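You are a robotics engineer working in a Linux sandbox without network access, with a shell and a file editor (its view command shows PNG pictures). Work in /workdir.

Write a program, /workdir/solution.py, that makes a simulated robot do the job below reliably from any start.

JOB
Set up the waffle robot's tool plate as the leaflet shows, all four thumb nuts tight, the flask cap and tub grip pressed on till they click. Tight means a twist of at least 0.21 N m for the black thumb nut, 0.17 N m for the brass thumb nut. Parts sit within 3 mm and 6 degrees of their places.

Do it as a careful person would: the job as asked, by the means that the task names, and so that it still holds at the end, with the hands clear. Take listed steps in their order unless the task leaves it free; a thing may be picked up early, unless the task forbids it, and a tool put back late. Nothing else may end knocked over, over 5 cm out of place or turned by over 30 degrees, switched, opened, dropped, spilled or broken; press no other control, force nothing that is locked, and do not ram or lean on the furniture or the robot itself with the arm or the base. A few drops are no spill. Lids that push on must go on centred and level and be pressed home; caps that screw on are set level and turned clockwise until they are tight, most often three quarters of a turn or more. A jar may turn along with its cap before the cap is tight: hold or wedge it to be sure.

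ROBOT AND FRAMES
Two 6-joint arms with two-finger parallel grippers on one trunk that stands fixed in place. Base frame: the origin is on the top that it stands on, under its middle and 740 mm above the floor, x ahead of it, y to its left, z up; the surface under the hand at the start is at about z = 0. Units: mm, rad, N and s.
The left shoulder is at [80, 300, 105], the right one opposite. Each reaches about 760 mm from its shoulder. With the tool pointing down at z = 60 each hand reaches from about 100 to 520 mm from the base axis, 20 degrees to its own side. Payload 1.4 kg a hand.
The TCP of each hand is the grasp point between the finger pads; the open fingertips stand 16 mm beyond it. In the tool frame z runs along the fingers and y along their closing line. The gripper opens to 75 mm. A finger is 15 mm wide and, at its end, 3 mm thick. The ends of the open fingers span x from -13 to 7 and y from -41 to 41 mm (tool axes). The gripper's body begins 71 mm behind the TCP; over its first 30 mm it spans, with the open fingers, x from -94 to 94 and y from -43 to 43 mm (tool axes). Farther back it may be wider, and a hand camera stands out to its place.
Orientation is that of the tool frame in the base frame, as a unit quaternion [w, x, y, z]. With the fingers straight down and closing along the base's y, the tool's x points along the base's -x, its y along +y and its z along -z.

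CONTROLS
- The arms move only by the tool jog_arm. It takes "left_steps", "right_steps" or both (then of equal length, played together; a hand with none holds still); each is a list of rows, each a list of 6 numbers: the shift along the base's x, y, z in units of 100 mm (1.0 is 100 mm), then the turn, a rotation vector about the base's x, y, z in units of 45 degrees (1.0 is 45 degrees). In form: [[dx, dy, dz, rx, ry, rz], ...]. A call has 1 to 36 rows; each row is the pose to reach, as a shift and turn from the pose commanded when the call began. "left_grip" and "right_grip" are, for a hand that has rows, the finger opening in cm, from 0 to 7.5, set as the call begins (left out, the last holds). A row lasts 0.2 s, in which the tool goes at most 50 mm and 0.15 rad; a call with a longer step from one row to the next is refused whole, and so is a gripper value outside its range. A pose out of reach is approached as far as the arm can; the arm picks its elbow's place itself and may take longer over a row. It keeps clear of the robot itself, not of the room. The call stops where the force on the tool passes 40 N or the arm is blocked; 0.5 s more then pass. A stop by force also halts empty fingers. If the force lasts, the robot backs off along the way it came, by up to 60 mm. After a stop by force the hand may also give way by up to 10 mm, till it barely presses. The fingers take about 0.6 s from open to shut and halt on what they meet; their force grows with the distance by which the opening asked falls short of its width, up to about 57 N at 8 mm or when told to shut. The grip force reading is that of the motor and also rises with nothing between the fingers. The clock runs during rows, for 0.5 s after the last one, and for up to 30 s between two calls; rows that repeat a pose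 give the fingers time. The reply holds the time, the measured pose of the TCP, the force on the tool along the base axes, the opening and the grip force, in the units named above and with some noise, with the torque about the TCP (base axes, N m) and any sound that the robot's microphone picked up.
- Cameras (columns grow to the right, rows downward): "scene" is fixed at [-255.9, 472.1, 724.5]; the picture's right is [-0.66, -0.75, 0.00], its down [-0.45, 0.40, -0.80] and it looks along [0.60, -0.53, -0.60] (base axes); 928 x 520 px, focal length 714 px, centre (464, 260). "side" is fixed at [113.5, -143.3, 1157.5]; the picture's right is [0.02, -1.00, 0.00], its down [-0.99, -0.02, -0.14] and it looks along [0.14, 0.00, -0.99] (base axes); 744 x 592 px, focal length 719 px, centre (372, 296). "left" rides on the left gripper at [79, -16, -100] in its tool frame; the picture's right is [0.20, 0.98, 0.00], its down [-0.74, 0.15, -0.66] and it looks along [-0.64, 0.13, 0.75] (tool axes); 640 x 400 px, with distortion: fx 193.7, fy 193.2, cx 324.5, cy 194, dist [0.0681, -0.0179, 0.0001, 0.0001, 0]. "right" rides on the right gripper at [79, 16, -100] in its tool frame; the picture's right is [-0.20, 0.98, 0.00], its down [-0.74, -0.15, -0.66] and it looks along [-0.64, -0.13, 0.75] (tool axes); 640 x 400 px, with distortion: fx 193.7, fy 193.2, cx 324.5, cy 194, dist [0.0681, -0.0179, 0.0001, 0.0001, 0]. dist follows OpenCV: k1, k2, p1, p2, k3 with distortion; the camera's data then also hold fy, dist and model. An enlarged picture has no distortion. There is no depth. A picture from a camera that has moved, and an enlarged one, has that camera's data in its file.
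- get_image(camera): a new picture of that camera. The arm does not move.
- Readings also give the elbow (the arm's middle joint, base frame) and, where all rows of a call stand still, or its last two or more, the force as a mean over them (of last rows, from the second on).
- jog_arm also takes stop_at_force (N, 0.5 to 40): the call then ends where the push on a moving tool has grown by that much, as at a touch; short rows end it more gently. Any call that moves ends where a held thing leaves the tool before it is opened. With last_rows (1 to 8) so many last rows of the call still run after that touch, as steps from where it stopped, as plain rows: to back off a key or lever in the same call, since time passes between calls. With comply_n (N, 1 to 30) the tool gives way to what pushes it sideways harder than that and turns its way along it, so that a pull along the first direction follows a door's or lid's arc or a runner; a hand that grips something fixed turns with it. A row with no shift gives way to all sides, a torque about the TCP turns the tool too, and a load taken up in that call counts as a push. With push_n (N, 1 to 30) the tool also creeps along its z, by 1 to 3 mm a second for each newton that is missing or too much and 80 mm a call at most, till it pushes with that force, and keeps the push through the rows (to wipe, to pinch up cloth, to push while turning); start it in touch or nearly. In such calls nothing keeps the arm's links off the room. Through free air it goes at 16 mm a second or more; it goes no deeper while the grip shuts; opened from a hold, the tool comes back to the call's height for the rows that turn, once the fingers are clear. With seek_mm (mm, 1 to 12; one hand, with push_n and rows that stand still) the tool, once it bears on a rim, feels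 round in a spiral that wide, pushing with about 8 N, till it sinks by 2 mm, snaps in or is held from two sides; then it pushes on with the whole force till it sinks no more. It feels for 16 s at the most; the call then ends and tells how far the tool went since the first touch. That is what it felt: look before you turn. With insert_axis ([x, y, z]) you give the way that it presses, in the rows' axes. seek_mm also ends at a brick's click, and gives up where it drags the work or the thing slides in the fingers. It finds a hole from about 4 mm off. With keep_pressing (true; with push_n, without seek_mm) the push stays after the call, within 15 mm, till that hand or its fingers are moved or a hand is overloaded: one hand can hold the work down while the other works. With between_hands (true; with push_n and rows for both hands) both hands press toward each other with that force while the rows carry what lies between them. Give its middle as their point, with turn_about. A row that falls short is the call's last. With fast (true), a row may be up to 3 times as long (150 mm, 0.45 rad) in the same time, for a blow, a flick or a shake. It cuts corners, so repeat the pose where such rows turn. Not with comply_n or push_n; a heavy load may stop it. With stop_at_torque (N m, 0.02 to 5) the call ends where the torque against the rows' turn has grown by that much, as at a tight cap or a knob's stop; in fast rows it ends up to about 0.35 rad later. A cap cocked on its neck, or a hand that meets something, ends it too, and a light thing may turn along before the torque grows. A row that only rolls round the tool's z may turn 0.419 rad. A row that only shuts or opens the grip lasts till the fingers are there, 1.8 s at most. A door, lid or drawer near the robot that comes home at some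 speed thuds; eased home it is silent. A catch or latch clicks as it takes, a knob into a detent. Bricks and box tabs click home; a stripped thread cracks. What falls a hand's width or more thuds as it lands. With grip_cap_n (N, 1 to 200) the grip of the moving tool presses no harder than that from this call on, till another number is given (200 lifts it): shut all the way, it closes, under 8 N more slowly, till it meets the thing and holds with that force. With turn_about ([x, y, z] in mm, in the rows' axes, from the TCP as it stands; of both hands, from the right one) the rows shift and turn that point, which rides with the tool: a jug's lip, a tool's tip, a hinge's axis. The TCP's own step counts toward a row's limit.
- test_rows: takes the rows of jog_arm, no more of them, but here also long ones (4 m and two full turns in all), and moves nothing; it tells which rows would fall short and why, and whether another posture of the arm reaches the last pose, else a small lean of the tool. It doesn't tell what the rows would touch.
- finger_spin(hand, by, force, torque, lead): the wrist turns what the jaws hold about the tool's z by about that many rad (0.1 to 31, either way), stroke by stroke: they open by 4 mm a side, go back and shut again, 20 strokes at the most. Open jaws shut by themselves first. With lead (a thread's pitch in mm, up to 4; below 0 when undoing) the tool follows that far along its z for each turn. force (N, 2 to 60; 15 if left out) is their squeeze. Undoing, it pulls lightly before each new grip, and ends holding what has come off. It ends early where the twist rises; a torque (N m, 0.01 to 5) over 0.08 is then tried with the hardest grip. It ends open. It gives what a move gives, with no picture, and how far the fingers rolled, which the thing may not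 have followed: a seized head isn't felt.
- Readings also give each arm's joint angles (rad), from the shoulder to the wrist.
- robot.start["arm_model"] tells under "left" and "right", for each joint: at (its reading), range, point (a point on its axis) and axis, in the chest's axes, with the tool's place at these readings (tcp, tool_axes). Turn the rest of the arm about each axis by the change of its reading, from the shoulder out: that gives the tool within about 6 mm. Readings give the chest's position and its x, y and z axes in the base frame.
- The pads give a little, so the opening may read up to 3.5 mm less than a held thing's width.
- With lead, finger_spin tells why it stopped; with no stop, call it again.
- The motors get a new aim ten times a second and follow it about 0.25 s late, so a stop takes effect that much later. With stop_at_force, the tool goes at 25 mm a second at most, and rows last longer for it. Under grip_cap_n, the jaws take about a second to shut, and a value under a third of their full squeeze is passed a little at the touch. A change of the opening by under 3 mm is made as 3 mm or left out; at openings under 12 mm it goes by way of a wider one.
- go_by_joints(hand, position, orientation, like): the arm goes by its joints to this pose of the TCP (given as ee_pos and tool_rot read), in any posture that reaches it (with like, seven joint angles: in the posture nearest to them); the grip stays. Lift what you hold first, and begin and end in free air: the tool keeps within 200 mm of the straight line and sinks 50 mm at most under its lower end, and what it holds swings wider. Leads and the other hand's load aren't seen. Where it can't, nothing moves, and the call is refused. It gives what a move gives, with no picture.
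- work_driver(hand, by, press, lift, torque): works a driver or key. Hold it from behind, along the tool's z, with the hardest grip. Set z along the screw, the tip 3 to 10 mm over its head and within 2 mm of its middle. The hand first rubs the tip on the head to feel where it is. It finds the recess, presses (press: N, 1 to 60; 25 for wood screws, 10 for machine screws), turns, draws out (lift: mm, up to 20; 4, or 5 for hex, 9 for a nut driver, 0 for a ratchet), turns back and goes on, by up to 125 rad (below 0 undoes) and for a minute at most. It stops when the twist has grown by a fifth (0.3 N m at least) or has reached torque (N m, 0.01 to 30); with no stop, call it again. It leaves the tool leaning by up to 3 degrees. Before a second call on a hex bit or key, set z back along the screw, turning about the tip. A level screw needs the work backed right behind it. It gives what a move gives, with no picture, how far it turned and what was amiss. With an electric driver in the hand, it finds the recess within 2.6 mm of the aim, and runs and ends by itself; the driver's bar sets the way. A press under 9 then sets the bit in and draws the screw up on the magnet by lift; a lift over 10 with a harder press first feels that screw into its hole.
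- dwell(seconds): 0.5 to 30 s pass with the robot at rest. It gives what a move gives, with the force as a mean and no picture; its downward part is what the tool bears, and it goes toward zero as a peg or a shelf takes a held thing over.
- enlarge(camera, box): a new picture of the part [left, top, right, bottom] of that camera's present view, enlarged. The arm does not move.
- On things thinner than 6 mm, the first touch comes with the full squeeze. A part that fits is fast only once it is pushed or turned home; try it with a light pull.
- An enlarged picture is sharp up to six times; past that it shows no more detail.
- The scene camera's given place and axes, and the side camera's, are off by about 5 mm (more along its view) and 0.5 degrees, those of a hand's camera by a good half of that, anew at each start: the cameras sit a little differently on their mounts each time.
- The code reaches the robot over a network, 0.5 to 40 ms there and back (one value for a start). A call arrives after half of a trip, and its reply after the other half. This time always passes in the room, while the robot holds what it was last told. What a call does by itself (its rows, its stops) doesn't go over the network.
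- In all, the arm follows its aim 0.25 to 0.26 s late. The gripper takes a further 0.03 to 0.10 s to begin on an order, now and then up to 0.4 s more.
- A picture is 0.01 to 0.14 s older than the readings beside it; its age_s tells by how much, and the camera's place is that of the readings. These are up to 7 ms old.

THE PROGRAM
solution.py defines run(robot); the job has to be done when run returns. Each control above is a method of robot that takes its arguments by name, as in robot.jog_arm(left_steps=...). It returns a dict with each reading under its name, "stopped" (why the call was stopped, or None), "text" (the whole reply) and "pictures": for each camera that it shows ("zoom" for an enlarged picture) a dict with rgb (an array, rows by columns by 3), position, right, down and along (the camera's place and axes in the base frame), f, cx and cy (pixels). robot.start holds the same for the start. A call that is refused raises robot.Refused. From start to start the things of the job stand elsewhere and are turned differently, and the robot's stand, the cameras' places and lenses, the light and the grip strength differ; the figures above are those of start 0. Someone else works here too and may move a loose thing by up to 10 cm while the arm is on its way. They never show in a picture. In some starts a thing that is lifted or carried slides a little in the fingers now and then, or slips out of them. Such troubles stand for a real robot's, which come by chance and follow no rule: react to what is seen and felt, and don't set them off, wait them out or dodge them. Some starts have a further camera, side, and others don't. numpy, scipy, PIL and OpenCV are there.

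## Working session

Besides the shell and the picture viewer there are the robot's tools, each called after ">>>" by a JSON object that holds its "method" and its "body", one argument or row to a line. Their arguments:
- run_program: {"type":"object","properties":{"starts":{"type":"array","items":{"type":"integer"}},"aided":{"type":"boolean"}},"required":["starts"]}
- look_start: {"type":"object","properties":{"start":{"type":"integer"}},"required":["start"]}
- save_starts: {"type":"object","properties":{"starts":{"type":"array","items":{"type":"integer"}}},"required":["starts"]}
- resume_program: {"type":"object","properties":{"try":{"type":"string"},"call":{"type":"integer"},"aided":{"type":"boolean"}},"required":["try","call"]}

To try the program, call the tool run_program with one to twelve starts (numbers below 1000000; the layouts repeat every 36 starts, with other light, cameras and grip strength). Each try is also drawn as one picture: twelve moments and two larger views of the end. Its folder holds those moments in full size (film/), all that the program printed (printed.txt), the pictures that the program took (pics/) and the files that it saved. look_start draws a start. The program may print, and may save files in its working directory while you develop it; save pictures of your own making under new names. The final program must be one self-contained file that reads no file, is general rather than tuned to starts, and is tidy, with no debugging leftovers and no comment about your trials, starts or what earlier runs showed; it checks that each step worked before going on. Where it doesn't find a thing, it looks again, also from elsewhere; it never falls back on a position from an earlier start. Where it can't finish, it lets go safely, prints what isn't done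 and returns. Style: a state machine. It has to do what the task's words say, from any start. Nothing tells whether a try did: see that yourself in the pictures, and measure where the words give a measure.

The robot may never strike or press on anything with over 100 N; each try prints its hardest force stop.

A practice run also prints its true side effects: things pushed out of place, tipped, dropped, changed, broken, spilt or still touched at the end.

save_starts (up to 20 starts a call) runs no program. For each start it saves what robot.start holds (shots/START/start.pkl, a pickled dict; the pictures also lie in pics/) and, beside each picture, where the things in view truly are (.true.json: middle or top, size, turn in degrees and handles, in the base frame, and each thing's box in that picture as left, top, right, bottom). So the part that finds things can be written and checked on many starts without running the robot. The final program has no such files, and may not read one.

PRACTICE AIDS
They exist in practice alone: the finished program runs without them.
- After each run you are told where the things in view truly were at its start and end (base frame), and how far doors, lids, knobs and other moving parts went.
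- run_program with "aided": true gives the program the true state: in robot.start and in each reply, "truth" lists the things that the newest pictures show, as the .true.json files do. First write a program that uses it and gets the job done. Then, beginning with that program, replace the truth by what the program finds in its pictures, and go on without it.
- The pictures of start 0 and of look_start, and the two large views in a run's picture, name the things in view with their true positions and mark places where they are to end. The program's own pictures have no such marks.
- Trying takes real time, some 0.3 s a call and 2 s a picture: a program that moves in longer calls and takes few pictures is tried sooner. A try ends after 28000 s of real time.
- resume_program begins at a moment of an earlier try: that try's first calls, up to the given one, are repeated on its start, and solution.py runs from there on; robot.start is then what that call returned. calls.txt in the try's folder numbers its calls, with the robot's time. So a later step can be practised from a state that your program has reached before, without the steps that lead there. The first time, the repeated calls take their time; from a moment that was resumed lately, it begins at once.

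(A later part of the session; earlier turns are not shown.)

```bash
cd /workdir; cat src/c_shapes.py src/d_views.py
```

```text
from b_kinematics import *

# ------------------------------------------------------------------------------------ shapes

CORNERS = ((1, 1), (1, -1), (-1, 1), (-1, -1))


def rounded_outline(width, length, radius, spacing):
    """Points and outward normals round a rectangle with rounded corners."""
    points, normals = [], []
    for quarter in range(4):
        normal = rot(Z * quarter * np.pi / 2) @ X
        tangent = np.cross(Z, normal)
        out, run = ((width / 2, length / 2 - radius), (length / 2, width / 2 - radius))[quarter % 2]
        for place in midpoints(max(2, round(2 * run / spacing)) if run > 0 else 0):
            points.append(normal * out + tangent * run * (2 * place - 1))
            normals.append(normal)
        for place in midpoints(max(round(radius * np.pi / 2 / spacing), 0 if run > 0 else 3)):
            normals.append(rot(Z * place * np.pi / 2) @ normal)
            points.append(normal * (out - radius) + tangent * run + radius * normals[-1])
    return np.array(points), np.array(normals)


def midpoints(count):
    return (np.arange(count) + 0.5) / max(count, 1)


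class Shape:
    """A thing in its own frame: the edges that it shows and the convex solids that it fills."""

    def __init__(self, spacing=2.0):
        self.spacing = spacing
        self.creases = np.zeros((0, 13))  # point, tangent, both faces' normals, needs both faces
        self.flanks = np.zeros((0, 8))  # centre, radius, slope, quadrant, lies along y
        self.balls, self.solids = [], []
        self.planes = np.zeros((0, 16, 4))
        self.middle, self.radius = np.zeros(3), 0.0

    def ring(self, x, y, width, length, radius, z, kind, keep=None):
        """A level outline. Its kind tells from where it can be seen."""
        points, normals = rounded_outline(width, length, radius, self.spacing)
        points += (x, y, z)
        wall, face, hollow = {'top': (1, 1, 0), 'foot': (1, -1, 0), 'rim': (-1, 1, 0),
                              'mouth': (-1, -1, 0), 'floor': (-1, 1, 1), 'mark': (0, 1, 0),
                              'clear': (0, 0, 0)}[kind]
        ones = np.ones((len(points), 1))
        rows = np.c_[points, np.cross(Z, normals), normals * wall, ones * Z * face, ones * hollow]
        self.creases = np.r_[self.creases, rows[keep(*points.T[:2])] if keep else rows]

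    def line(self, start, end):
        places = midpoints(max(2, round(norm(np.subtract(end, start)) / self.spacing)))[:, None]
        along = np.subtract(end, start, dtype=float)
        rows = np.c_[start + places * along, places * 0 + unit(along), np.zeros((len(places), 7))]
        self.creases = np.r_[self.creases, rows]

    def flank(self, x, y, radii, heights, quadrant=(0, 0), lying=False):
        """A round wall, which shows an edge wherever the sight grazes it."""
        (r0, r1), (z0, z1) = radii, heights
        rows = [(x, y, z0 + (z1 - z0) * t, r0 + (r1 - r0) * t, (r1 - r0) / (z1 - z0), *quadrant,
                 lying) for t in midpoints(max(2, round((z1 - z0) / self.spacing)))]
        self.flanks = np.r_[self.flanks, rows]

    def hull(self, corners):
        hull = ConvexHull(corners)
        planes = np.unique(hull.equations.round(4), axis=0)
        rows = max(len(planes), self.planes.shape[1])
        padded = [np.resize(each, (rows, 4)) for each in (*self.planes, planes)]
        self.planes = np.array(padded)
        self.solids.append(hull.points[hull.vertices])
        corners = np.vstack(self.solids)
        self.middle = (corners.min(0) + corners.max(0)) / 2
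        self.radius = norm(corners - self.middle).max()

    def solid(self, x, y, width, length, z0, z1, radius=0.0):
        angles = np.array([0, 30, 60, 90]) * DEG if radius > 3 else np.array([0, 90]) * DEG
        self.hull([(x + i * (width / 2 - radius * (1 - np.cos(a))),
                    y + j * (length / 2 - radius * (1 - np.sin(a))), z)
                   for i, j in CORNERS for a in angles for z in (z0, z1)])

    def block(self, x, y, width, length, z0, z1, radius=0.5, rings=('top', 'foot'), keep=None,
              corners=CORNERS, solid=True):
        for kind in rings:
            self.ring(x, y, width, length, radius, z1 if kind == 'top' else z0, kind, keep)
        for i, j in corners:
            self.flank(x + i * (width / 2 - radius), y + j * (length / 2 - radius),
                       (radius, radius), (z0, z1), (i, j))
        if solid:
            self.solid(x, y, width, length, z0, z1, radius)

    def disc(self, x, y, diameter, z, kind):
        self.ring(x, y, diameter, diameter, diameter / 2, z, kind)

    def rod(self, x, y, diameter, z0, z1, rings=('top', 'foot')):
        self.block(x, y, diameter, diameter, z0, z1, diameter / 2, rings, corners=())
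        self.flank(x, y, (diameter / 2, diameter / 2), (z0, z1))

    def pin(self, x, y, diameter, z0, z1, chamfer):
        tip = diameter - 2 * chamfer
        self.rod(x, y, diameter, z0, z1 - chamfer, rings=('foot',))
        self.block(x, y, tip, tip, z0, z1, tip / 2, rings=('top',), corners=())

    def tray(self, width, length, height, wall, floor):
        self.block(0, 0, width, length, 0, height, 4, solid=False)
        self.ring(0, 0, width - 2 * wall, length - 2 * wall, 0.3, height, 'rim')
        self.ring(0, 0, width - 2 * wall, length - 2 * wall, 0.3, floor, 'floor')
        self.solid(0, 0, width, length, 0, floor, 4)
        for side in (1, -1):
            self.solid(side * (width - wall) / 2, 0, wall, length - 8, 0, height)
            self.solid(0, side * (length - wall) / 2, width - 8, wall, 0, height)

    def edges(self, eye):
        """The points and tangents of the edges that an eye sees."""
        creases = self.creases
        sight = unit(eye - creases[:, :3])
        facing = np.c_[(sight * creases[:, 6:9]).sum(1), (sight * creases[:, 9:12]).sum(1)]
        shown = np.where(creases[:, 12] > 0, facing.min(1) > 0.08,
                         (facing.max(1) > 0.05) | ~creases[:, 6:12].any(1))
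        found = [creases[shown, :6], *self._grazed_flanks(eye)]
        for height, radius, low, high in self.balls:
            sight = eye - height * Z
            near = radius / norm(sight)
            first = unit(np.cross(sight, (0.01, 0.02, 1)))
            angles = 2 * np.pi * midpoints(64)[:, None]
            out = first * np.cos(angles) + np.cross(unit(sight), first) * np.sin(angles)
            points = height * Z + radius * (unit(sight) * near + out * np.sqrt(1 - near ** 2))
            rows = np.c_[points, np.cross(unit(sight), out)]
            found.append(rows[(points[:, 2] > low) & (points[:, 2] < high)])
        found = np.vstack(found)
        found = found[~self.hides(found[:, :3], eye, -0.3)]
        return found[:, :3], found[:, 3:]

    def _grazed_flanks(self, eye):
        flanks = self.flanks
        lying = flanks[:, 7:] > 0
        sight = np.where(lying, eye[[0, 2, 1]], eye) - flanks[:, :3]
        cosine = (flanks[:, 3] + flanks[:, 4] * sight[:, 2]) / (norm(sight[:, :2]) + 1e-6)
        for side in (1, -1):
            angle = np.arctan2(sight[:, 1], sight[:, 0]) + side * np.arccos(np.clip(cosine, -1, 1))
            out = np.c_[np.cos(angle), np.sin(angle), 0 * angle]
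            rows = np.c_[flanks[:, :3] + out * flanks[:, 3:4], unit(out * flanks[:, 4:5] + Z)]
            rows = np.where(lying, rows[:, [0, 2, 1, 3, 5, 4]], rows)
            yield rows[(abs(cosine) < 0.97) & (out[:, :2] * flanks[:, 5:7] >= 0).all(1)]

    def hides(self, points, eye, grow):
        """Which sight lines from the points to the eye pass through the grown solids."""
        hidden = np.zeros(len(points), bool)
        sight = eye - points
        nearest = np.clip(((self.middle - points) * sight).sum(1) / (sight * sight).sum(1), 0, 1)
        near = norm(points + sight * nearest[:, None] - self.middle) < self.radius + 3
        if near.any() and self.solids:
            planes = self.planes.reshape(-1, 4)
            depth = grow - planes[:, 3] - points[near] @ planes[:, :3].T
            rate = sight[near] @ planes[:, :3].T
            rate[abs(rate) < 1e-9] = 1e-9
            crossing, size = depth / rate, (-1, *self.planes.shape[:2])
            enters = np.where(rate < 0, crossing, 0).reshape(size).max(2)
            leaves = np.where(rate > 0, crossing, 1).reshape(size).min(2)
            hidden[near] = (np.maximum(enters, 0) < np.minimum(leaves, 1)).any(1)
        return hidden


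# Each part's origin is the middle of its main body's underside, as it sits on the plate. The
# plate's x runs to the right and its y away from the robot.

PLATE_TOP, STUD_Y, STUD_TOP, PIN_GAP = 12.0, -78.0, 34.0, 26.0
STUD_X = {'dock': -125.0, 'holder': -35.0, 'cradle': 50.0}
HOLE_Y = {'dock': -67.0, 'holder': -69.0, 'cradle': -105.0}
TUBE, PULL_PINS = (130.0, 45.0), (130.0, -55.0)


def plate_shape():
    shape = Shape(5.0)
    shape.block(0, 0, 350, 200, 0, PLATE_TOP, 7)
    shape.spacing = 2.0
    for x in STUD_X.values():
        shape.pin(x, STUD_Y, 8, PLATE_TOP, STUD_TOP, 1.5)
        shape.pin(x, STUD_Y + PIN_GAP, 8, PLATE_TOP, 23, 1.5)
    for side in (1, -1):
        shape.pin(PULL_PINS[0] + 13 * side, PULL_PINS[1], 8, PLATE_TOP, 26, 1.5)
    for i, j in CORNERS:
        shape.disc(165 * i, 90 * j, 4.2, PLATE_TOP, 'mark')
    shape.rod(*TUBE, 32, PLATE_TOP, 64)
    return shape


def mount_shape(kind):
    """The dock, the holder or the cradle, with its tab."""
    shape = Shape(2.5 if kind == 'cradle' else 2.0)
    if kind == 'dock':
        shape.tray(70, 54, 12, 4, 4)
    elif kind == 'cradle':
        shape.tray(58, 130, 16, 3, 4)
    else:
        shape.block(0, 0, 58, 58, 0, 36, 4)
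        shape.disc(0, 0, 51, 36, 'rim')
    root = HOLE_Y[kind] + 40
    shape.block(0, root - 25.5, 30, 59, 0, 10, 4, keep=lambda x, y: y < root - 1,
                corners=((1, -1), (-1, -1)))
    for y in (HOLE_Y[kind], HOLE_Y[kind] + PIN_GAP):
        shape.disc(0, y, 9, 10, 'rim')
    return shape


def fork_body_shape():
    shape = Shape()
    shape.block(0, 0, 60, 44, 0, 10, 2, rings=('foot',))
    shape.block(0, 0, 25, 44, 10, 16, 0.3, rings=('top',), corners=())
    for i in (1, -1):
        shape.block(27.75 * i, 0, 4.5, 44, 10, 16, 0.3, rings=('top',), corners=((i, 1), (i, -1)))
        for j in (1, -1):
            shape.block(19 * i, 20.25 * j, 15, 3.5, 10, 13, 0.1, rings=('top',), corners=(),
                        keep=lambda x, y: abs(abs(x) - 19) < 6.5)
    shape.pin(0, 0, 6, 16, 45, 1)
    return shape


def skewer_shape():
    shape = Shape()
    shape.block(0, 0, 12, 36, 0, 12)
    shape.spacing = 3.0
    shape.flank(0, 6, (1.5, 1.5), (18, 92), lying=True)
    shape.solid(0, 62, 2.4, 88, 4.8, 7.2)
    return shape


def clamp_shape():
    shape = Shape()
    shape.block(0, 0, 60, 36, 0, 16, 2.5, rings=('top',))
    shape.ring(0, 0, 60, 36, 2.5, 0, 'foot', keep=lambda x, y: abs(abs(x) - 19) > 7)
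    shape.disc(0, 0, 6.8, 16, 'rim')
    return shape


def nut_shape(diameter, collar, bore):
    shape = Shape()
    shape.rod(0, 0, diameter, 5, 16)
    shape.rod(0, 0, collar, 0, 5, rings=('foot',))
    shape.disc(0, 0, bore, 16, 'rim')
    shape.disc(0, 0, bore, 0, 'mouth')
    return shape


def cap_shape():
    shape = Shape()
    shape.rod(0, 0, 29, 0, 17.5)
    return shape


def flask_shape():
    shape = Shape()
    shape.balls.append((20, 24.2, 4, 41))
    shape.flank(0, 0, (10.5, 10.5), (46, 92))
    shape.disc(0, 0, 21, 92, 'clear')
    shape.solid(0, 0, 19, 19, 0, 91, 9.5)
    shape.hull([(r * np.cos(a), r * np.sin(a), z) for a in np.arange(8) * np.pi / 4
                for r, z in ((12, 0), (23, 14), (23, 26), (11, 41))])
    return shape


def tub_shape():
    shape = Shape(2.5)
    shape.block(0, 49, 50, 24, 0, 36, 2)
    shape.block(0, 49, 12, 12, 36, 45, 2)
    shape.block(0, -12, 50, 99, 0, 43, 5, rings=('foot',))
    shape.ring(0, -12, 50, 99, 5, 43, 'clear')
    return shape


def pull_shape():
    shape = Shape()
    shape.block(0, 0, 50, 36, 25, 31.5, 4, rings=('top',))
    shape.block(0, 0, 50, 36, 0, 19.5, 4, rings=('foot',))
    shape.block(0, 0, 52.6, 38.6, 19.5, 25, 5)
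    return shape


def brush_shape():
    shape = Shape()
    shape.rod(0, 0, 30, 48, 71.5)
    shape.rod(0, 0, 22, 38, 48, rings=('foot',))
    shape.flank(0, 0, (8, 6), (0, 24))
    shape.disc(0, 0, 16, 0, 'foot')
    shape.solid(0, 0, 12, 12, 0, 38, 6)
    shape.solid(0, 0, 15.5, 15.5, 0, 3, 7.75)
    return shape


def grip_shape():
    shape = Shape()
    shape.block(0, 0, 32, 22, 0, 27, 2)
    shape.ring(0, 0, 12.5, 12.5, 0.1, 0, 'mouth')
    return shape


def stand_shape():
    shape = Shape()
    shape.block(0, 0, 46, 46, 0, 52, 4)
    shape.disc(0, 0, 24, 52, 'rim')
    return shape


def leaflet_shape(width=423.0, depth=157.0, height=260.0):
    shape = Shape(6.0)
    face = [(-width / 2, 0, 0), (width / 2, 0, 0), (width / 2, depth, height),
            (-width / 2, depth, height)]
    for start, end in zip(face, face[1:] + face[:1]):
        shape.line(start, end)
    shape.hull(face + [(side * width / 2, 2 * depth, 0) for side in (1, -1)])
    return shape


OPEN = 75.0
TIP_IN, TIP_OUT, TIP_BACK = (5.04, 0.17, 15.6), (5.99, 2.71, 15.87), (-6.24, -0.12, 14.55)
KNUCKLE, ROOT, HEEL = (6.09, 7.56, -12.01), (6.34, 24.99, -54.31), (-40.58, 1.13, -24.8)


def finger_shape(side):
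    """One finger in the tool frame, with its pad at y = 0."""
    shape = Shape()
    corners = [TIP_IN, TIP_OUT, TIP_BACK, KNUCKLE, ROOT, HEEL, (6, 0, -10), (7, 2.5, -63),
               (7, 26, -63), (-50, 1, -63), (-50, 20, -63)]
    shape.hull(np.array(corners) * (1, side, 1))
    return shape


def open_fingers_shape():
    """The outline that the open fingers show to their own camera."""
    shape = Shape(1.0)
    for side, (start, end, first, last) in itertools.product((1, -1), (
            (TIP_OUT, KNUCKLE, 0.08, 0.9), (KNUCKLE, ROOT, 0.05, 0.8), (TIP_IN, TIP_OUT, 0.2, 0.8),
            (TIP_IN, TIP_BACK, 0.25, 0.85), (TIP_BACK, HEEL, 0.08, 0.7))):
        start, end = (np.array([start, end]) + Y * OPEN / 2) * (1, side, 1)
        shape.line(start + first * (end - start), start + last * (end - start))
    shape.radius = 60.0
    return shape


def palm_shape():
    shape = Shape()
    shape.solid(-42, 0, 104, 110, -90, -60)
    shape.solid(-44, 0, 70, 70, -200, -90, 35)
    return shape


FINGERS = {side: finger_shape(side) for side in (1, -1)}
PALM = palm_shape()
from c_shapes import *

# ------------------------------------------------------------------------------------- views


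def picture_pose(picture):
    axes = np.array([picture['right'], picture['down'], picture['along']], float).T
    left, _, right = np.linalg.svd(axes)
    return frame(left @ right, picture['position'])


def lens_matrix(picture):
    return np.array([[picture['f'], 0, picture['cx'] - 0.5],
                     [0, picture.get('fy', picture['f']), picture['cy'] - 0.5], [0, 0, 1]])


def stitch(whole, tiles):
    """One undistorted picture from enlarged tiles, with the exposure of the whole picture."""
    focal = float(np.median([tile['f'] for tile in tiles]))
    starts = [-np.array([tile['cx'], tile['cy']]) / tile['f'] for tile in tiles]
    ends = [start + np.array(tile['rgb'].shape[1::-1]) / tile['f']
            for start, tile in zip(starts, tiles)]
    low, high = np.min(starts, 0), np.max(ends, 0)
    result = dict(whole, f=focal, fy=focal, cx=-low[0] * focal, cy=-low[1] * focal)
    size = tuple(int(extent) for extent in (high - low) * focal)

    def warped(picture):
        lens = np.array(picture.get('dist', np.zeros(5)))
        u, v = cv2.initUndistortRectifyMap(lens_matrix(picture), lens, None, lens_matrix(result),
                                           size, cv2.CV_32F)
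        height, width = picture['rgb'].shape[:2]
        rgb = cv2.remap(picture['rgb'], u, v, cv2.INTER_CUBIC, borderMode=cv2.BORDER_REPLICATE)
        return rgb.astype(np.float32), np.minimum(np.minimum(u, width - 1 - u),
                                                  np.minimum(v, height - 1 - v))

    backdrop, depth = warped(whole)
    total, weights = backdrop * 1e-3, np.full(depth.shape, 1e-3, np.float32)
    for tile in tiles:
        rgb, inside = warped(tile)
        shared = ((inside > 0) & (depth > 0) & (rgb[..., 0] < 240))[::4, ::4]
        gain = (backdrop[::4, ::4][shared].sum(0) + 1) / (rgb[::4, ::4][shared].sum(0) + 1)
        weight = np.clip(inside, 0, 30) ** 2
        total += rgb * gain * weight[..., None]
        weights += weight
    result['rgb'] = np.clip(total / weights[..., None], 0, 255).astype(np.uint8)
    result['blank'] = (weights < 0.5) & (depth < 0)
    return result


class View:
    """An undistorted picture with the present estimate of its camera's pose."""

    def __init__(self, camera, picture):
        self.camera = camera
        self.given = picture_pose(picture)
        self.pose = self.given
        self.focal, self.centre = picture['f'], lens_matrix(picture)[:2, 2]
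        self.rgb = picture['rgb']
        self.size = np.array(self.rgb.shape[1::-1])
        self.blocked = picture.get('blank', np.zeros(self.rgb.shape[:2])).astype(np.uint8)
        self.screens = []  # (shape, pose in the camera's frame) of the camera's own hand
        self._cache = {}

    @property
    def eye(self):
        return self.pose[:3, 3]

    def project(self, points):
        """Pixels and depths of points."""
        local = (points - self.eye) @ self.pose[:3, :3]
        depth = np.maximum(local[..., 2], 1e-3)
        return local[..., :2] / depth[..., None] * self.focal + self.centre, depth

    def scale_at(self, point):
        """Pixels for each mm at a point."""
        return self.focal / max(self.project(point)[1], 30.0)

    def lookup(self, image, pixels):
        """The image's values at the pixels; it may be a reduced copy of the picture."""
        ratio = image.shape[1] / self.size[0]
        u = np.clip((pixels[..., 0] + 0.5) * ratio, 0, image.shape[1] - 1).astype(np.int32)
        v = np.clip((pixels[..., 1] + 0.5) * ratio, 0, image.shape[0] - 1).astype(np.int32)
        return image[v, u]

    def within(self, pixels):
        return ((pixels > 3) & (pixels < self.size - 4)).all(-1)

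    def shows(self, points):
        """Which points lie in the picture, clear of the robot's arms."""
        pixels, depth = self.project(points)
        return self.within(pixels) & (depth > 20) & (self.lookup(self.blocked, pixels) == 0)

    def fill(self, image, corners, value=1):
        """Paints the outline of a convex solid."""
        pixels, depth = self.project(corners)
        pixels = np.clip(pixels[depth > 10], -3e4, 3e4)
        if len(pixels) > 2:
            cv2.fillConvexPoly(image, cv2.convexHull(pixels.round().astype(np.int32)), value)

    def smooth(self, sigma):
        if ('smooth', sigma) not in self._cache:
            blurred = cv2.GaussianBlur(self.rgb.astype(np.float32), (0, 0), sigma)
            self._cache['smooth', sigma] = blurred
        return self._cache['smooth', sigma]

    def edge_field(self, blur):
        """Edges as vectors at twice their normal's angle, spread over about so many pixels."""
        level = int(np.clip(round(2 * np.log2(max(blur, 1.0))), 0, 11))
        if ('field', level) not in self._cache:
            sigma = 2 ** (level / 2)
            step = max(1, int(sigma / 2))
            image = self._thin_edges()
            if step > 1:
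                image = cv2.resize(image, None, fx=1 / step, fy=1 / step,
                                   interpolation=cv2.INTER_AREA)
            image = cv2.GaussianBlur(image, (0, 0), sigma / step) * (2.5 * sigma)
            image /= np.maximum(1, np.hypot(image[..., :1], image[..., 1:]))
            image[[0, -1]], image[:, [0, -1]] = 0, 0
            self._cache['field', level] = np.ascontiguousarray(image).view(np.complex64)[..., 0]
        return self._cache['field', level]

    def _thin_edges(self):
        if 'thin' not in self._cache:
            image = self.smooth(1.2)
            floor = cv2.transform(image, np.full((1, 3), 0.05 / 3))[..., None] + 4
            gx, gy = (cv2.Sobel(image, -1, *order) * 0.225 / floor for order in ((1, 0), (0, 1)))
            thin = cv2.Canny((gx * 200).astype(np.int16), (gy * 200).astype(np.int16), 50, 90,
                             L2gradient=True)
            where = np.nonzero((thin > 0) & (self.blocked == 0))
            gx, gy = gx[where], gy[where]
            xx, xy, yy = (gx * gx).sum(1), (gx * gy).sum(1), (gy * gy).sum(1)
            self._cache['thin'] = np.zeros((*thin.shape, 2), np.float32)
            self._cache['thin'][where] = np.c_[xx - yy, 2 * xy] / (xx + yy + 0.6)[:, None]
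        return self._cache['thin']

    def nearest_edges(self, pixels, normals, reach):
        """How far along each normal the likeliest edge lies (pixels), and its strength (0 to 1)."""
        sigma, step = (0.7, 0.5) if reach < 5 else (1.2, 1.0) if reach < 12 else (2.0, 2.0)
        count = int(np.ceil(reach / step)) + 2
        offsets = np.arange(-count, count + 1) * step
        line = pixels[:, None] + normals[:, None] * offsets[:, None]
        profile = 0
        for aside in (-1.5, 0, 1.5):
            spots = (line + aside * sigma * normals[:, None, ::-1] * (1, -1)).astype(np.float32)
            profile = profile + cv2.remap(self.smooth(sigma), spots, None, cv2.INTER_LINEAR,
                                          borderMode=cv2.BORDER_REPLICATE) / 3
        slope = norm(profile[:, 2:] - profile[:, :-2]) * (sigma + 0.6) / (2 * step)
        before, here, after, offsets = slope[:, :-2], slope[:, 1:-1], slope[:, 2:], offsets[2:-2]
        contrast = (here / (profile[:, 2:-2].mean(2) * 0.05 + 4)) ** 2
        strength = np.where((here >= before) & (here > after), contrast / (contrast + 1), 0)
        merit = strength * (here / (here.max(1, keepdims=True) + 1e-6)) ** 0.3
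        best = np.arange(len(pixels)), (merit * np.exp(-1.4 * (offsets / reach) ** 2)).argmax(1)
        bend = np.minimum(before[best] - 2 * here[best] + after[best], -1e-6)
        fraction = np.clip(0.5 * (before[best] - after[best]) / bend, -0.5, 0.5)
        return offsets[best[1]] + step * fraction, strength[best]


def visible_edges(view, shape, pose, others=()):
    """Points and tangents (six columns) of the edges that a posed shape shows in a view."""
    points, tangents = shape.edges(apply(inv(pose), view.eye))
    edges = np.c_[apply(pose, points), tangents @ pose[:3, :3].T]
    sight = unit(edges[:, :3] - view.eye)
    edges = edges[view.shows(edges[:, :3]) & (abs((sight * edges[:, 3:]).sum(1)) < 0.96)]
    screens = [(other, view.pose @ place, 1.0) for other, place in view.screens]
    for other, place, grow in screens + [(*each, 0.3) for each in others]:
        if len(edges):
            back = inv(place)
            edges = edges[~other.hides(apply(back, edges[:, :3]), apply(back, view.eye), grow)]
    return edges


def moved(edges, motion):
    return np.c_[apply(motion, edges[:, :3]), edges[:, 3:] @ motion[:3, :3].T]


def about(point, twist):
    """The motion of a twist about a point."""
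    return nudged(shift(*point), twist) @ shift(*-point)


def edge_normals(view, edges):
    """The edges' pixels, their normals in the picture, and the pixels that a mm moves them."""
    pixels, depth = view.project(edges[:, :3])
    normals = unit(view.project(edges[:, :3] + 0.1 * edges[:, 3:])[0] - pixels)[:, ::-1] * (-1, 1)
    axes = view.pose[:3, :3]
    off_axis = ((pixels - view.centre) * normals).sum(1)[:, None]
    return pixels, normals, (normals @ axes[:, :2].T * view.focal - off_axis * axes[:, 2]) / depth[:, None]


def doubled(normals):
    """Multiplying an edge field by these and taking the real part tells how well it agrees."""
    return ((normals[..., 0] - 1j * normals[..., 1]) ** 2).astype(np.complex64)


def edge_spread(view, edges, centre, cov):
    """The standard deviation (pixels) that an uncertain twist gives the edges' places."""
    gains = edge_normals(view, edges)[2]
    rows = np.c_[gains, np.cross(edges[:, :3] - centre, gains)]
    return float(np.sqrt(np.percentile(((rows @ cov) * rows).sum(1), 90)))


def search(view, edges, centre, cov):
    """The likely twist about a centre that lays the edges best on those of the picture."""
    spread = edge_spread(view, edges, centre, cov)
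    finest = max(1.5, 0.6 * view.scale_at(centre))
    if spread < finest:
        return np.zeros(6)
    random = np.random.default_rng(0)
    edges = edges[random.permutation(len(edges))[:260]]
    agreement = doubled(edge_normals(view, edges)[1])
    values, vectors = np.linalg.eigh(cov)
    root = vectors * np.sqrt(np.maximum(values, 0))
    seeds, width, count = np.zeros((1, 6)), 1.2, 3000 if spread > 5 * finest else 800
    while True:
        blur = max(finest, spread * width / 4.5)
        draws = np.r_[seeds, np.repeat(seeds, count // len(seeds), 0)]
        draws[len(seeds):] += width * random.standard_normal((len(draws) - len(seeds), 6))
        twists = draws @ root.T
        turns = Rotation.from_rotvec(twists[:, 3:]).as_matrix()
        points = (edges[:, :3] - centre) @ turns.transpose(0, 2, 1) + centre + twists[:, None, :3]
        scores = (view.lookup(view.edge_field(blur), view.project(points)[0]) * agreement).real
        order = np.argsort(0.002 * (draws ** 2).sum(1) - scores.mean(1))
        if spread * width < 1.5 * finest:
            return twists[order[0]]
        seeds, width, count = draws[order[:12]], width / 2.2, 720


@dataclass
class Fit:
    """Where a picture puts some edges."""
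    motion: np.ndarray  # takes them from where they were expected to where they are seen
    information: np.ndarray  # of a further twist about the moved centre
    pull: np.ndarray  # the information times the further twist that the picture alone asks for
    support: float  # the share of the edges that the picture shows


def refine(view, edges, centre, cov, start, rounds=(2.5, 2.0, 1.5, 1.2, 1.0, 1.0)):
    """Fits edges to a picture by a twist that is expected within cov of the start."""
    scale = view.scale_at(centre)
    twist, unit_reach = np.zeros(6), max(2.0, 0.8 * scale)
    for widen in rounds:
        motion = about(centre + start[:3], twist) @ about(centre, start)
        now = moved(edges, motion)
        pixels, normals, gains = edge_normals(view, now)
        offsets, strengths = view.nearest_edges(pixels, normals, unit_reach * widen)
        closeness = 1 / (1 + (offsets / (0.35 * unit_reach * widen)) ** 2)
        weights = strengths * closeness / (3 * (0.4 ** 2 + (0.12 * scale) ** 2))
        rows = np.c_[gains, np.cross(now[:, :3] - apply(motion, centre), gains)]
        information, pull = rows.T @ (rows * weights[:, None]), rows.T @ (weights * offsets)
        twist = np.linalg.solve(np.eye(6) + cov @ information, cov @ (pull + information @ twist))
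    near = np.exp(-(offsets / (0.6 * unit_reach)) ** 4)
    return Fit(motion, information, pull, float(np.mean(np.minimum(1, 1.6 * strengths) * near)))


def ball_points(centre, radius):
    return centre + radius * unit(grid(*[(-1, 0, 1)] * 3))


def block_robot(view, links):
    """Marks where the arms (their links' frames, by hand) and the camera pole hide the table."""
    rods = [((0, 0, 0), (0, 0, 60), 60), ((0, 0, 60), (-300, 0, 800), 35)]
    for hand, frames in links.items():
        yaw, upper, elbow, pitch, swing, roll, tool = frames[:, :3, 3]
        rods += [(yaw * (1, 1, 0), yaw, 48), (upper, elbow, 55)]
        if hand != view.camera:
            knee = apply(frames[2], (20, 0, 60))
            rods += [(elbow, knee, 60), (knee, pitch, 45), (pitch, swing, 50),
                     (swing, apply(frames[4], (90, 0, 0)), 40),
                     (roll, apply(frames[6], (-44, 0, -75)), 50),
                     (apply(frames[6], (-30, -45, -60)), apply(frames[6], (-30, 45, -60)), 50),
                     (apply(frames[6], (0, -25, -10)), apply(frames[6], (0, 25, -10)), 30),
                     (apply(frames[6], (0, 0, -115)), apply(frames[6], (88, 0, -111)), 32)]
    for start, end, radius in rods:
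        stops = np.linspace(start, end, 5)
        for pair in zip(stops, stops[1:]):
            view.fill(view.blocked, np.vstack([ball_points(stop, radius) for stop in pair]))
```

```bash
cd /workdir; cat src/e_parts.py src/f_world.py
```

```text
from d_views import *

# ------------------------------------------------------------------------------------- parts

UPRIGHT = np.eye(4)


@dataclass(eq=False)
class Kind:
    name: str
    shape: Shape
    colour: str = 'grey'
    core: tuple = ()  # width, length, bottom and top of the plain piece by which it is spotted
    count: int = 1
    folds: int = 1  # how many times it looks the same in a turn; 0 if it is round
    fixed: bool = False
    support: float = 0.5  # the share of its edges that a picture must show
    rests: tuple = (UPRIGHT,)  # the ways it may lie on the table, the usual one first

    @property
    def freedom(self):
        return np.array([1, 1, 1, 1, 1, 1 if self.folds else 0.01])


def lying(shape, axis, degrees):
    """The pose of a shape that is tipped over about an axis and lies on the table."""
    tipped = turn(axis, degrees * DEG)
    return shift(z=-apply(tipped, np.vstack(shape.solids))[:, 2].min()) @ tipped


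KINDS = {kind.name: kind for kind in (
    Kind('plate', plate_shape(), 'grey', (350, 200, 0, 12), fixed=True),
    Kind('leaflet', leaflet_shape(), fixed=True),
    Kind('stand', stand_shape(), 'grey', (46, 46, 0, 52), folds=4, fixed=True),
    Kind('cradle', mount_shape('cradle'), 'blue', (58, 130, 0, 16)),
    Kind('holder', mount_shape('holder'), 'red', (58, 58, 0, 36)),
    Kind('dock', mount_shape('dock'), 'black', (70, 54, 0, 12)),
    Kind('nut', nut_shape(28, 19, 8.7), 'black', (28, 28, 5, 16), count=3, folds=0),
    Kind('body', fork_body_shape(), 'grey', (60, 44, 0, 16), folds=2),
    Kind('skewer', skewer_shape(), 'white', (12, 36, 0, 12), count=2),
    Kind('clamp', clamp_shape(), 'grey', (60, 36, 0, 16), folds=2),
    Kind('brass', nut_shape(24, 18, 6.6), 'yellow', (24, 24, 5, 16), folds=0),
    Kind('tub', tub_shape(), 'white', (50, 122, 0, 36), support=0.45),
    Kind('flask', flask_shape(), 'white', (46, 46, 14, 26), folds=0, support=0.45),
    Kind('grip', grip_shape(), 'grey', (32, 22, 0, 27), folds=2, rests=(lying(grip_shape(), X, 90), UPRIGHT)),
    Kind('cap', cap_shape(), 'yellow', (29, 29, 0, 18), folds=0),
    Kind('brush', brush_shape(), 'green', (30, 30, 48, 72), folds=0),
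    Kind('pull', pull_shape(), 'corded', (51, 37, 0, 32), folds=2, support=0.45),
)}
OPEN_FINGERS = Kind('fingers', open_fingers_shape(), fixed=True, support=0.6)
from e_parts import *

# ------------------------------------------------------------------------------------- world
# The filter's state holds, for each arm, the errors named below, for each fixed camera a twist,
# and for each body a twist about its origin, in the axes of the table or of the hand holding it.

OFFSET, SLOP, FLEX, PLAY, BASE, TIP, MOUNT = (slice(6 * i, 6 * i + 6) for i in range(7))
SLOP_SIZE = np.array([0.13, 0.05, 0.06, 0.08, 0.1, 0.1]) * DEG
SLOP_TRAVEL = np.array([2, 15, 15, 10, 3, 3]) * DEG
ARM_ERRORS = np.r_[np.full(6, 2.5 * DEG), SLOP_SIZE, np.array([0, 0.05, 0.07, 0.15, 0.15, 0]) * DEG,
                   np.array([0, 0, 0, 0.15, 0.15, 0.1]) * DEG, 6, 6, 6, 0.4 * DEG, 0.4 * DEG, 0,
                   0.5, 0.3, 0.7, np.full(3, 0.1 * DEG), 3, 2.5, 3.5, np.full(3, 0.25 * DEG)]
CAMERA_ERRORS = np.r_[6, 6, 6, np.full(3, 0.6 * DEG)]


def spread(across, up, tilt, yaw):
    """Standard deviations of a twist, from mm and degrees."""
    return np.array([across, across, up, tilt * DEG, tilt * DEG, yaw * DEG])


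@dataclass(eq=False)
class Body:
    kind: Kind
    slot: slice
    local: np.ndarray = None  # its pose on the table or in the hand; None while it is not found
    hand: str = None
    misses: int = 0  # pictures in a row that should have shown it and did not
    loose: bool = False  # it may have moved since it was last seen
    fitted: bool = False


class World:
    """What is known of the bodies' poses and of the robot's errors."""

    def __init__(self, fixed_cameras, joints):
        sizes = [ARM_ERRORS] * 2 + [CAMERA_ERRORS] * len(fixed_cameras)
        ends = np.cumsum([len(size) for size in sizes]).tolist()
        self.slots = {name: slice(start, end)
                      for name, start, end in zip([*SIDES, *fixed_cameras], [0] + ends, ends)}
        kinds = [kind for kind in KINDS.values() for _ in range(kind.count)]
        self.bodies = [Body(kind, slice(ends[-1] + 6 * i, ends[-1] + 6 * i + 6))
                       for i, kind in enumerate(kinds)]
        self.fingers = {hand: Body(OPEN_FINGERS, slice(-6, None), np.eye(4), hand) for hand in SIDES}
        self.errors = np.zeros(ends[-1])
        self.cov = np.diag(np.r_[np.concatenate(sizes), np.zeros(6 * len(kinds) + 6)] ** 2)
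        self.joints = dict(joints)

    def named(self, name):
        return [body for body in self.bodies if body.kind.name == name]

    def found(self):
        return [body for body in self.bodies if body.local is not None]

    def follow(self, hand, joints):
        """Takes new joint readings; the slop of a joint that has moved is partly forgotten."""
        kept = np.exp(-abs(joints - self.joints[hand]) / SLOP_TRAVEL)
        index = np.arange(len(self.cov))[self.slots[hand]][SLOP]
        self.errors[index] *= kept
        self.cov[index] *= kept[:, None]
        self.cov[:, index] *= kept
        self.cov[index, index] += (1 - kept ** 2) * SLOP_SIZE ** 2
        self.joints[hand] = joints

    def joint_errors(self, hand, joints):
        errors = self.errors[self.slots[hand]]
        torques = gravity_torques(link_frames(hand, joints + errors[OFFSET]))
        loads = np.array([np.ones(6), np.ones(6), torques, np.tanh(torques / 0.05)])
        return (errors[:24].reshape(4, 6) * loads).sum(0), loads

    def base(self, hand):
        return about(shoulder(hand), self.errors[self.slots[hand]][BASE])

    def tip(self, hand):
        return nudged(np.eye(4), self.errors[self.slots[hand]][TIP])

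    def mount(self, hand):
        return nudged(camera_mount(hand), self.errors[self.slots[hand]][MOUNT])

    def links(self, hand, joints=None):
        """The true frames of an arm's links and tool."""
        joints = self.joints[hand] if joints is None else joints
        frames = self.base(hand) @ link_frames(hand, joints + self.joint_errors(hand, joints)[0])
        frames[-1] = frames[-1] @ self.tip(hand)
        return frames

    def tool(self, hand, joints=None):
        return self.links(hand, joints)[-1]

    def solve(self, hand, poses):
        """The joint readings for true tool poses, roughly, and their distance from the limits."""
        offsets = self.errors[self.slots[hand]][OFFSET]
        return solve_joints(hand, inv(self.base(hand)) @ poses @ inv(self.tip(hand)), offsets)

    def readings_for(self, hand, pose):
        """The joint readings at which the tool truly has this pose."""
        joints = self.solve(hand, pose)[0]
        offsets = self.errors[self.slots[hand]][OFFSET]
        return joints + offsets - self.joint_errors(hand, joints)[0]

    def _tool_rows(self, hand, joints, point):
        """How the state moves a point that rides with the tool."""
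        frames = self.links(hand, joints)
        axes = np.einsum('jab,jb->ja', frames[:6, :3, :3], JOINT_AXES)
        by_joint = np.c_[np.cross(axes, point - frames[:6, :3, 3]), axes].T
        rows = np.zeros((6, len(self.cov)))
        own = rows[:, self.slots[hand]]
        own[:, :24] = np.hstack([by_joint * load for load in self.joint_errors(hand, joints)[1]])
        own[:, BASE] = lever(point - shoulder(hand))
        own[:, TIP] = lever(point - frames[-1, :3, 3]) @ both(frames[-1])
        return frames[-1], rows

    def _camera_rows(self, view, point):
        if view.camera not in SIDES:
            pose = nudged(view.given, self.errors[self.slots[view.camera]])
            rows = np.zeros((6, len(self.cov)))
            rows[:, self.slots[view.camera]] = lever(point - pose[:3, 3])
            return pose, rows
        tool, rows = self._tool_rows(view.camera, view.joints, point)
        pose = tool @ self.mount(view.camera)
        rows[:, self.slots[view.camera]][:, MOUNT] = lever(point - pose[:3, 3]) @ both(tool)
        return pose, rows

    def _body_rows(self, body, point):
        tool, rows = np.eye(4), np.zeros((6, len(self.cov)))
        if body.hand:
            tool, rows = self._tool_rows(body.hand, self.joints[body.hand], point)
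        rows[:, body.slot] = lever(point - apply(tool, body.local[:3, 3])) @ both(tool)
        return rows

    def pose(self, body):
        return self.tool(body.hand) @ body.local if body.hand else body.local

    def aim(self, view):
        """Gives a view the best estimate of its camera's pose."""
        view.pose = self._camera_rows(view, np.zeros(3))[0]

    def _define(self, body, local, rows, deviations):
        """Gives a body a new pose that depends on the state as the rows say."""
        shared = rows @ self.cov
        own = shared @ rows.T + np.diag(deviations ** 2)
        self.cov[body.slot], self.cov[:, body.slot] = shared, shared.T
        self.cov[body.slot, body.slot] = own
        body.local, body.misses, body.loose = local, 0, True

    def put(self, body, pose, deviations, beside=None):
        """Sets a body on the table, or relative to another body."""
        rows = self._body_rows(beside, pose[:3, 3]) if beside else np.zeros((6, len(self.cov)))
        body.hand = None
        self._define(body, pose, rows, deviations * body.kind.freedom)

    def take(self, body, hand, pose, deviations):
        """Makes a body, which is at this pose, ride with a hand."""
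        tool, tool_rows = self._tool_rows(hand, self.joints[hand], pose[:3, 3])
        rows = both(tool).T @ (self._body_rows(body, pose[:3, 3]) - tool_rows)
        body.hand = hand
        self._define(body, inv(tool) @ pose, rows, deviations)

    def loosen(self, body, deviations):
        self.cov[body.slot, body.slot] += np.diag(deviations ** 2)
        body.loose = True

    def _correct(self, change):
        self.errors += change[:len(self.errors)]
        for body in self.found():
            body.local = nudged(body.local, change[body.slot])

    def _sight_rows(self, view, body):
        """A body's pose, and how the state moves its middle relative to a camera."""
        pose = self.pose(body)
        middle = apply(pose, body.kind.shape.middle)
        view.pose, camera_rows = self._camera_rows(view, middle)
        return pose, middle, self._body_rows(body, middle) - camera_rows

    def _absorb(self, view, body, fit, gate):
        """Updates the state with a fit, unless the surprise is beyond the gate."""
        shape, (pose, middle, rows) = body.kind.shape, self._sight_rows(view, body)
        seen = inv(view.pose) @ fit.motion @ pose @ shift(*shape.middle)
        sight = middle - view.eye
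        bias = np.diag(np.r_[np.full(3, 0.08), np.full(3, 0.12 / shape.radius)] ** 2)
        bias[:3, :3] += np.outer(sight, sight) * (0.15 / shape.radius) ** 2
        damping = np.linalg.inv(np.eye(6) + fit.information @ bias)
        information, pull = damping @ fit.information, damping @ fit.pull
        total = np.zeros(len(self.cov))
        for attempt in range(3):
            gap = twist_between(pose @ shift(*shape.middle), view.pose @ seen) + rows @ total
            wanted = pull + information @ gap
            shared = self.cov @ rows.T
            expected = rows @ shared
            gain = np.linalg.inv(np.eye(6) + information @ expected)
            if attempt == 0:
                answer = gain @ wanted
                rest = gap - expected @ answer
                if answer @ expected @ answer + rest @ information @ rest + 2 * rest @ pull > gate:
                    return False
            change = shared @ gain @ wanted - total
            self._correct(change)
            total += change
            pose, middle, rows = self._sight_rows(view, body)
            if abs(change[:len(self.errors)]).max() < 0.5:
                break
        self.cov -= shared @ gain @ information @ shared.T
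        self.cov = (self.cov + self.cov.T) / 2
        return True

    def shown_edges(self, view, body):
        others = [(other.kind.shape, self.pose(other)) for other in self.found() if other is not body]
        return visible_edges(view, body.kind.shape, self.pose(body), others)

    def observe(self, view):
        """Refines everything with a picture. Tells how well it showed each body in it."""
        self.aim(view)
        edges = {body: self.shown_edges(view, body) for body in self.found()}
        in_view = sorted((body for body in edges if len(edges[body]) >= 20),
                         key=lambda body: (body.loose, body.hand is not None, -len(edges[body])))
        first = {body: self.pose(body) for body in in_view}
        settled = [body for body in in_view if not body.loose and not body.hand]
        together = None
        if settled:
            _, middle, rows = self._sight_rows(view, settled[0])
            pooled = np.vstack([edges[body] for body in settled])
            together = about(middle, search(view, pooled, middle, rows @ self.cov @ rows.T))
        supports = {}
        for body in in_view:
            now = moved(edges[body], self.pose(body) @ inv(first[body]))
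            supports[body] = self._measure(view, body, now, together if body in settled else None)
            if supports[body] >= body.kind.support:
                together = None
        return supports

    def observe_fingers(self, view):
        """Learns how a camera sits on its hand from the open fingers' outline."""
        body = self.fingers[view.camera]
        pose = self._sight_rows(view, body)[0]
        edges = moved(body.kind.shape.creases[:, :6], pose)
        support = self._measure(view, body, edges[view.shows(edges[:, :3])], None)
        return support >= body.kind.support

    def _measure(self, view, body, edges, motion):
        """Fits one body. If it is not where it should be, looks whether it has moved a little."""
        pose, middle, rows = self._sight_rows(view, body)
        cov = rows @ self.cov @ rows.T + np.diag((spread(0.2, 0.2, 0.1, 0.1) * body.kind.freedom) ** 2)
        if motion is None:
            start = search(view, edges, middle, cov)
        else:
            start = twist_between(shift(*middle), motion @ shift(*middle))
        fit = refine(view, edges, middle, cov, start)
        if fit.support >= body.kind.support and self._absorb(view, body, fit, 30):
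            body.misses, body.loose = 0, False
            return fit.support
        jolt = (spread(2, 2, 5, 5) if body.hand else spread(3, 0.5, 0.5, 4)) * body.kind.freedom
        if not body.kind.fixed:
            cov += both(self.tool(body.hand)) @ np.diag(jolt ** 2) @ both(self.tool(body.hand)).T \
                if body.hand else np.diag(jolt ** 2)
            again = refine(view, edges, middle, cov, search(view, edges, middle, cov))
            if again.support >= max(body.kind.support + 0.1, fit.support - 0.02):
                self.loosen(body, jolt)
                if self._absorb(view, body, again, 60):
                    body.misses, body.loose = 0, False
                    return again.support
        whole = len(body.kind.shape.edges(apply(inv(pose), view.eye))[0])
        body.misses += len(edges) > 0.6 * whole and view.scale_at(middle) > 0.7
        return min(fit.support, body.kind.support - 0.01)
```

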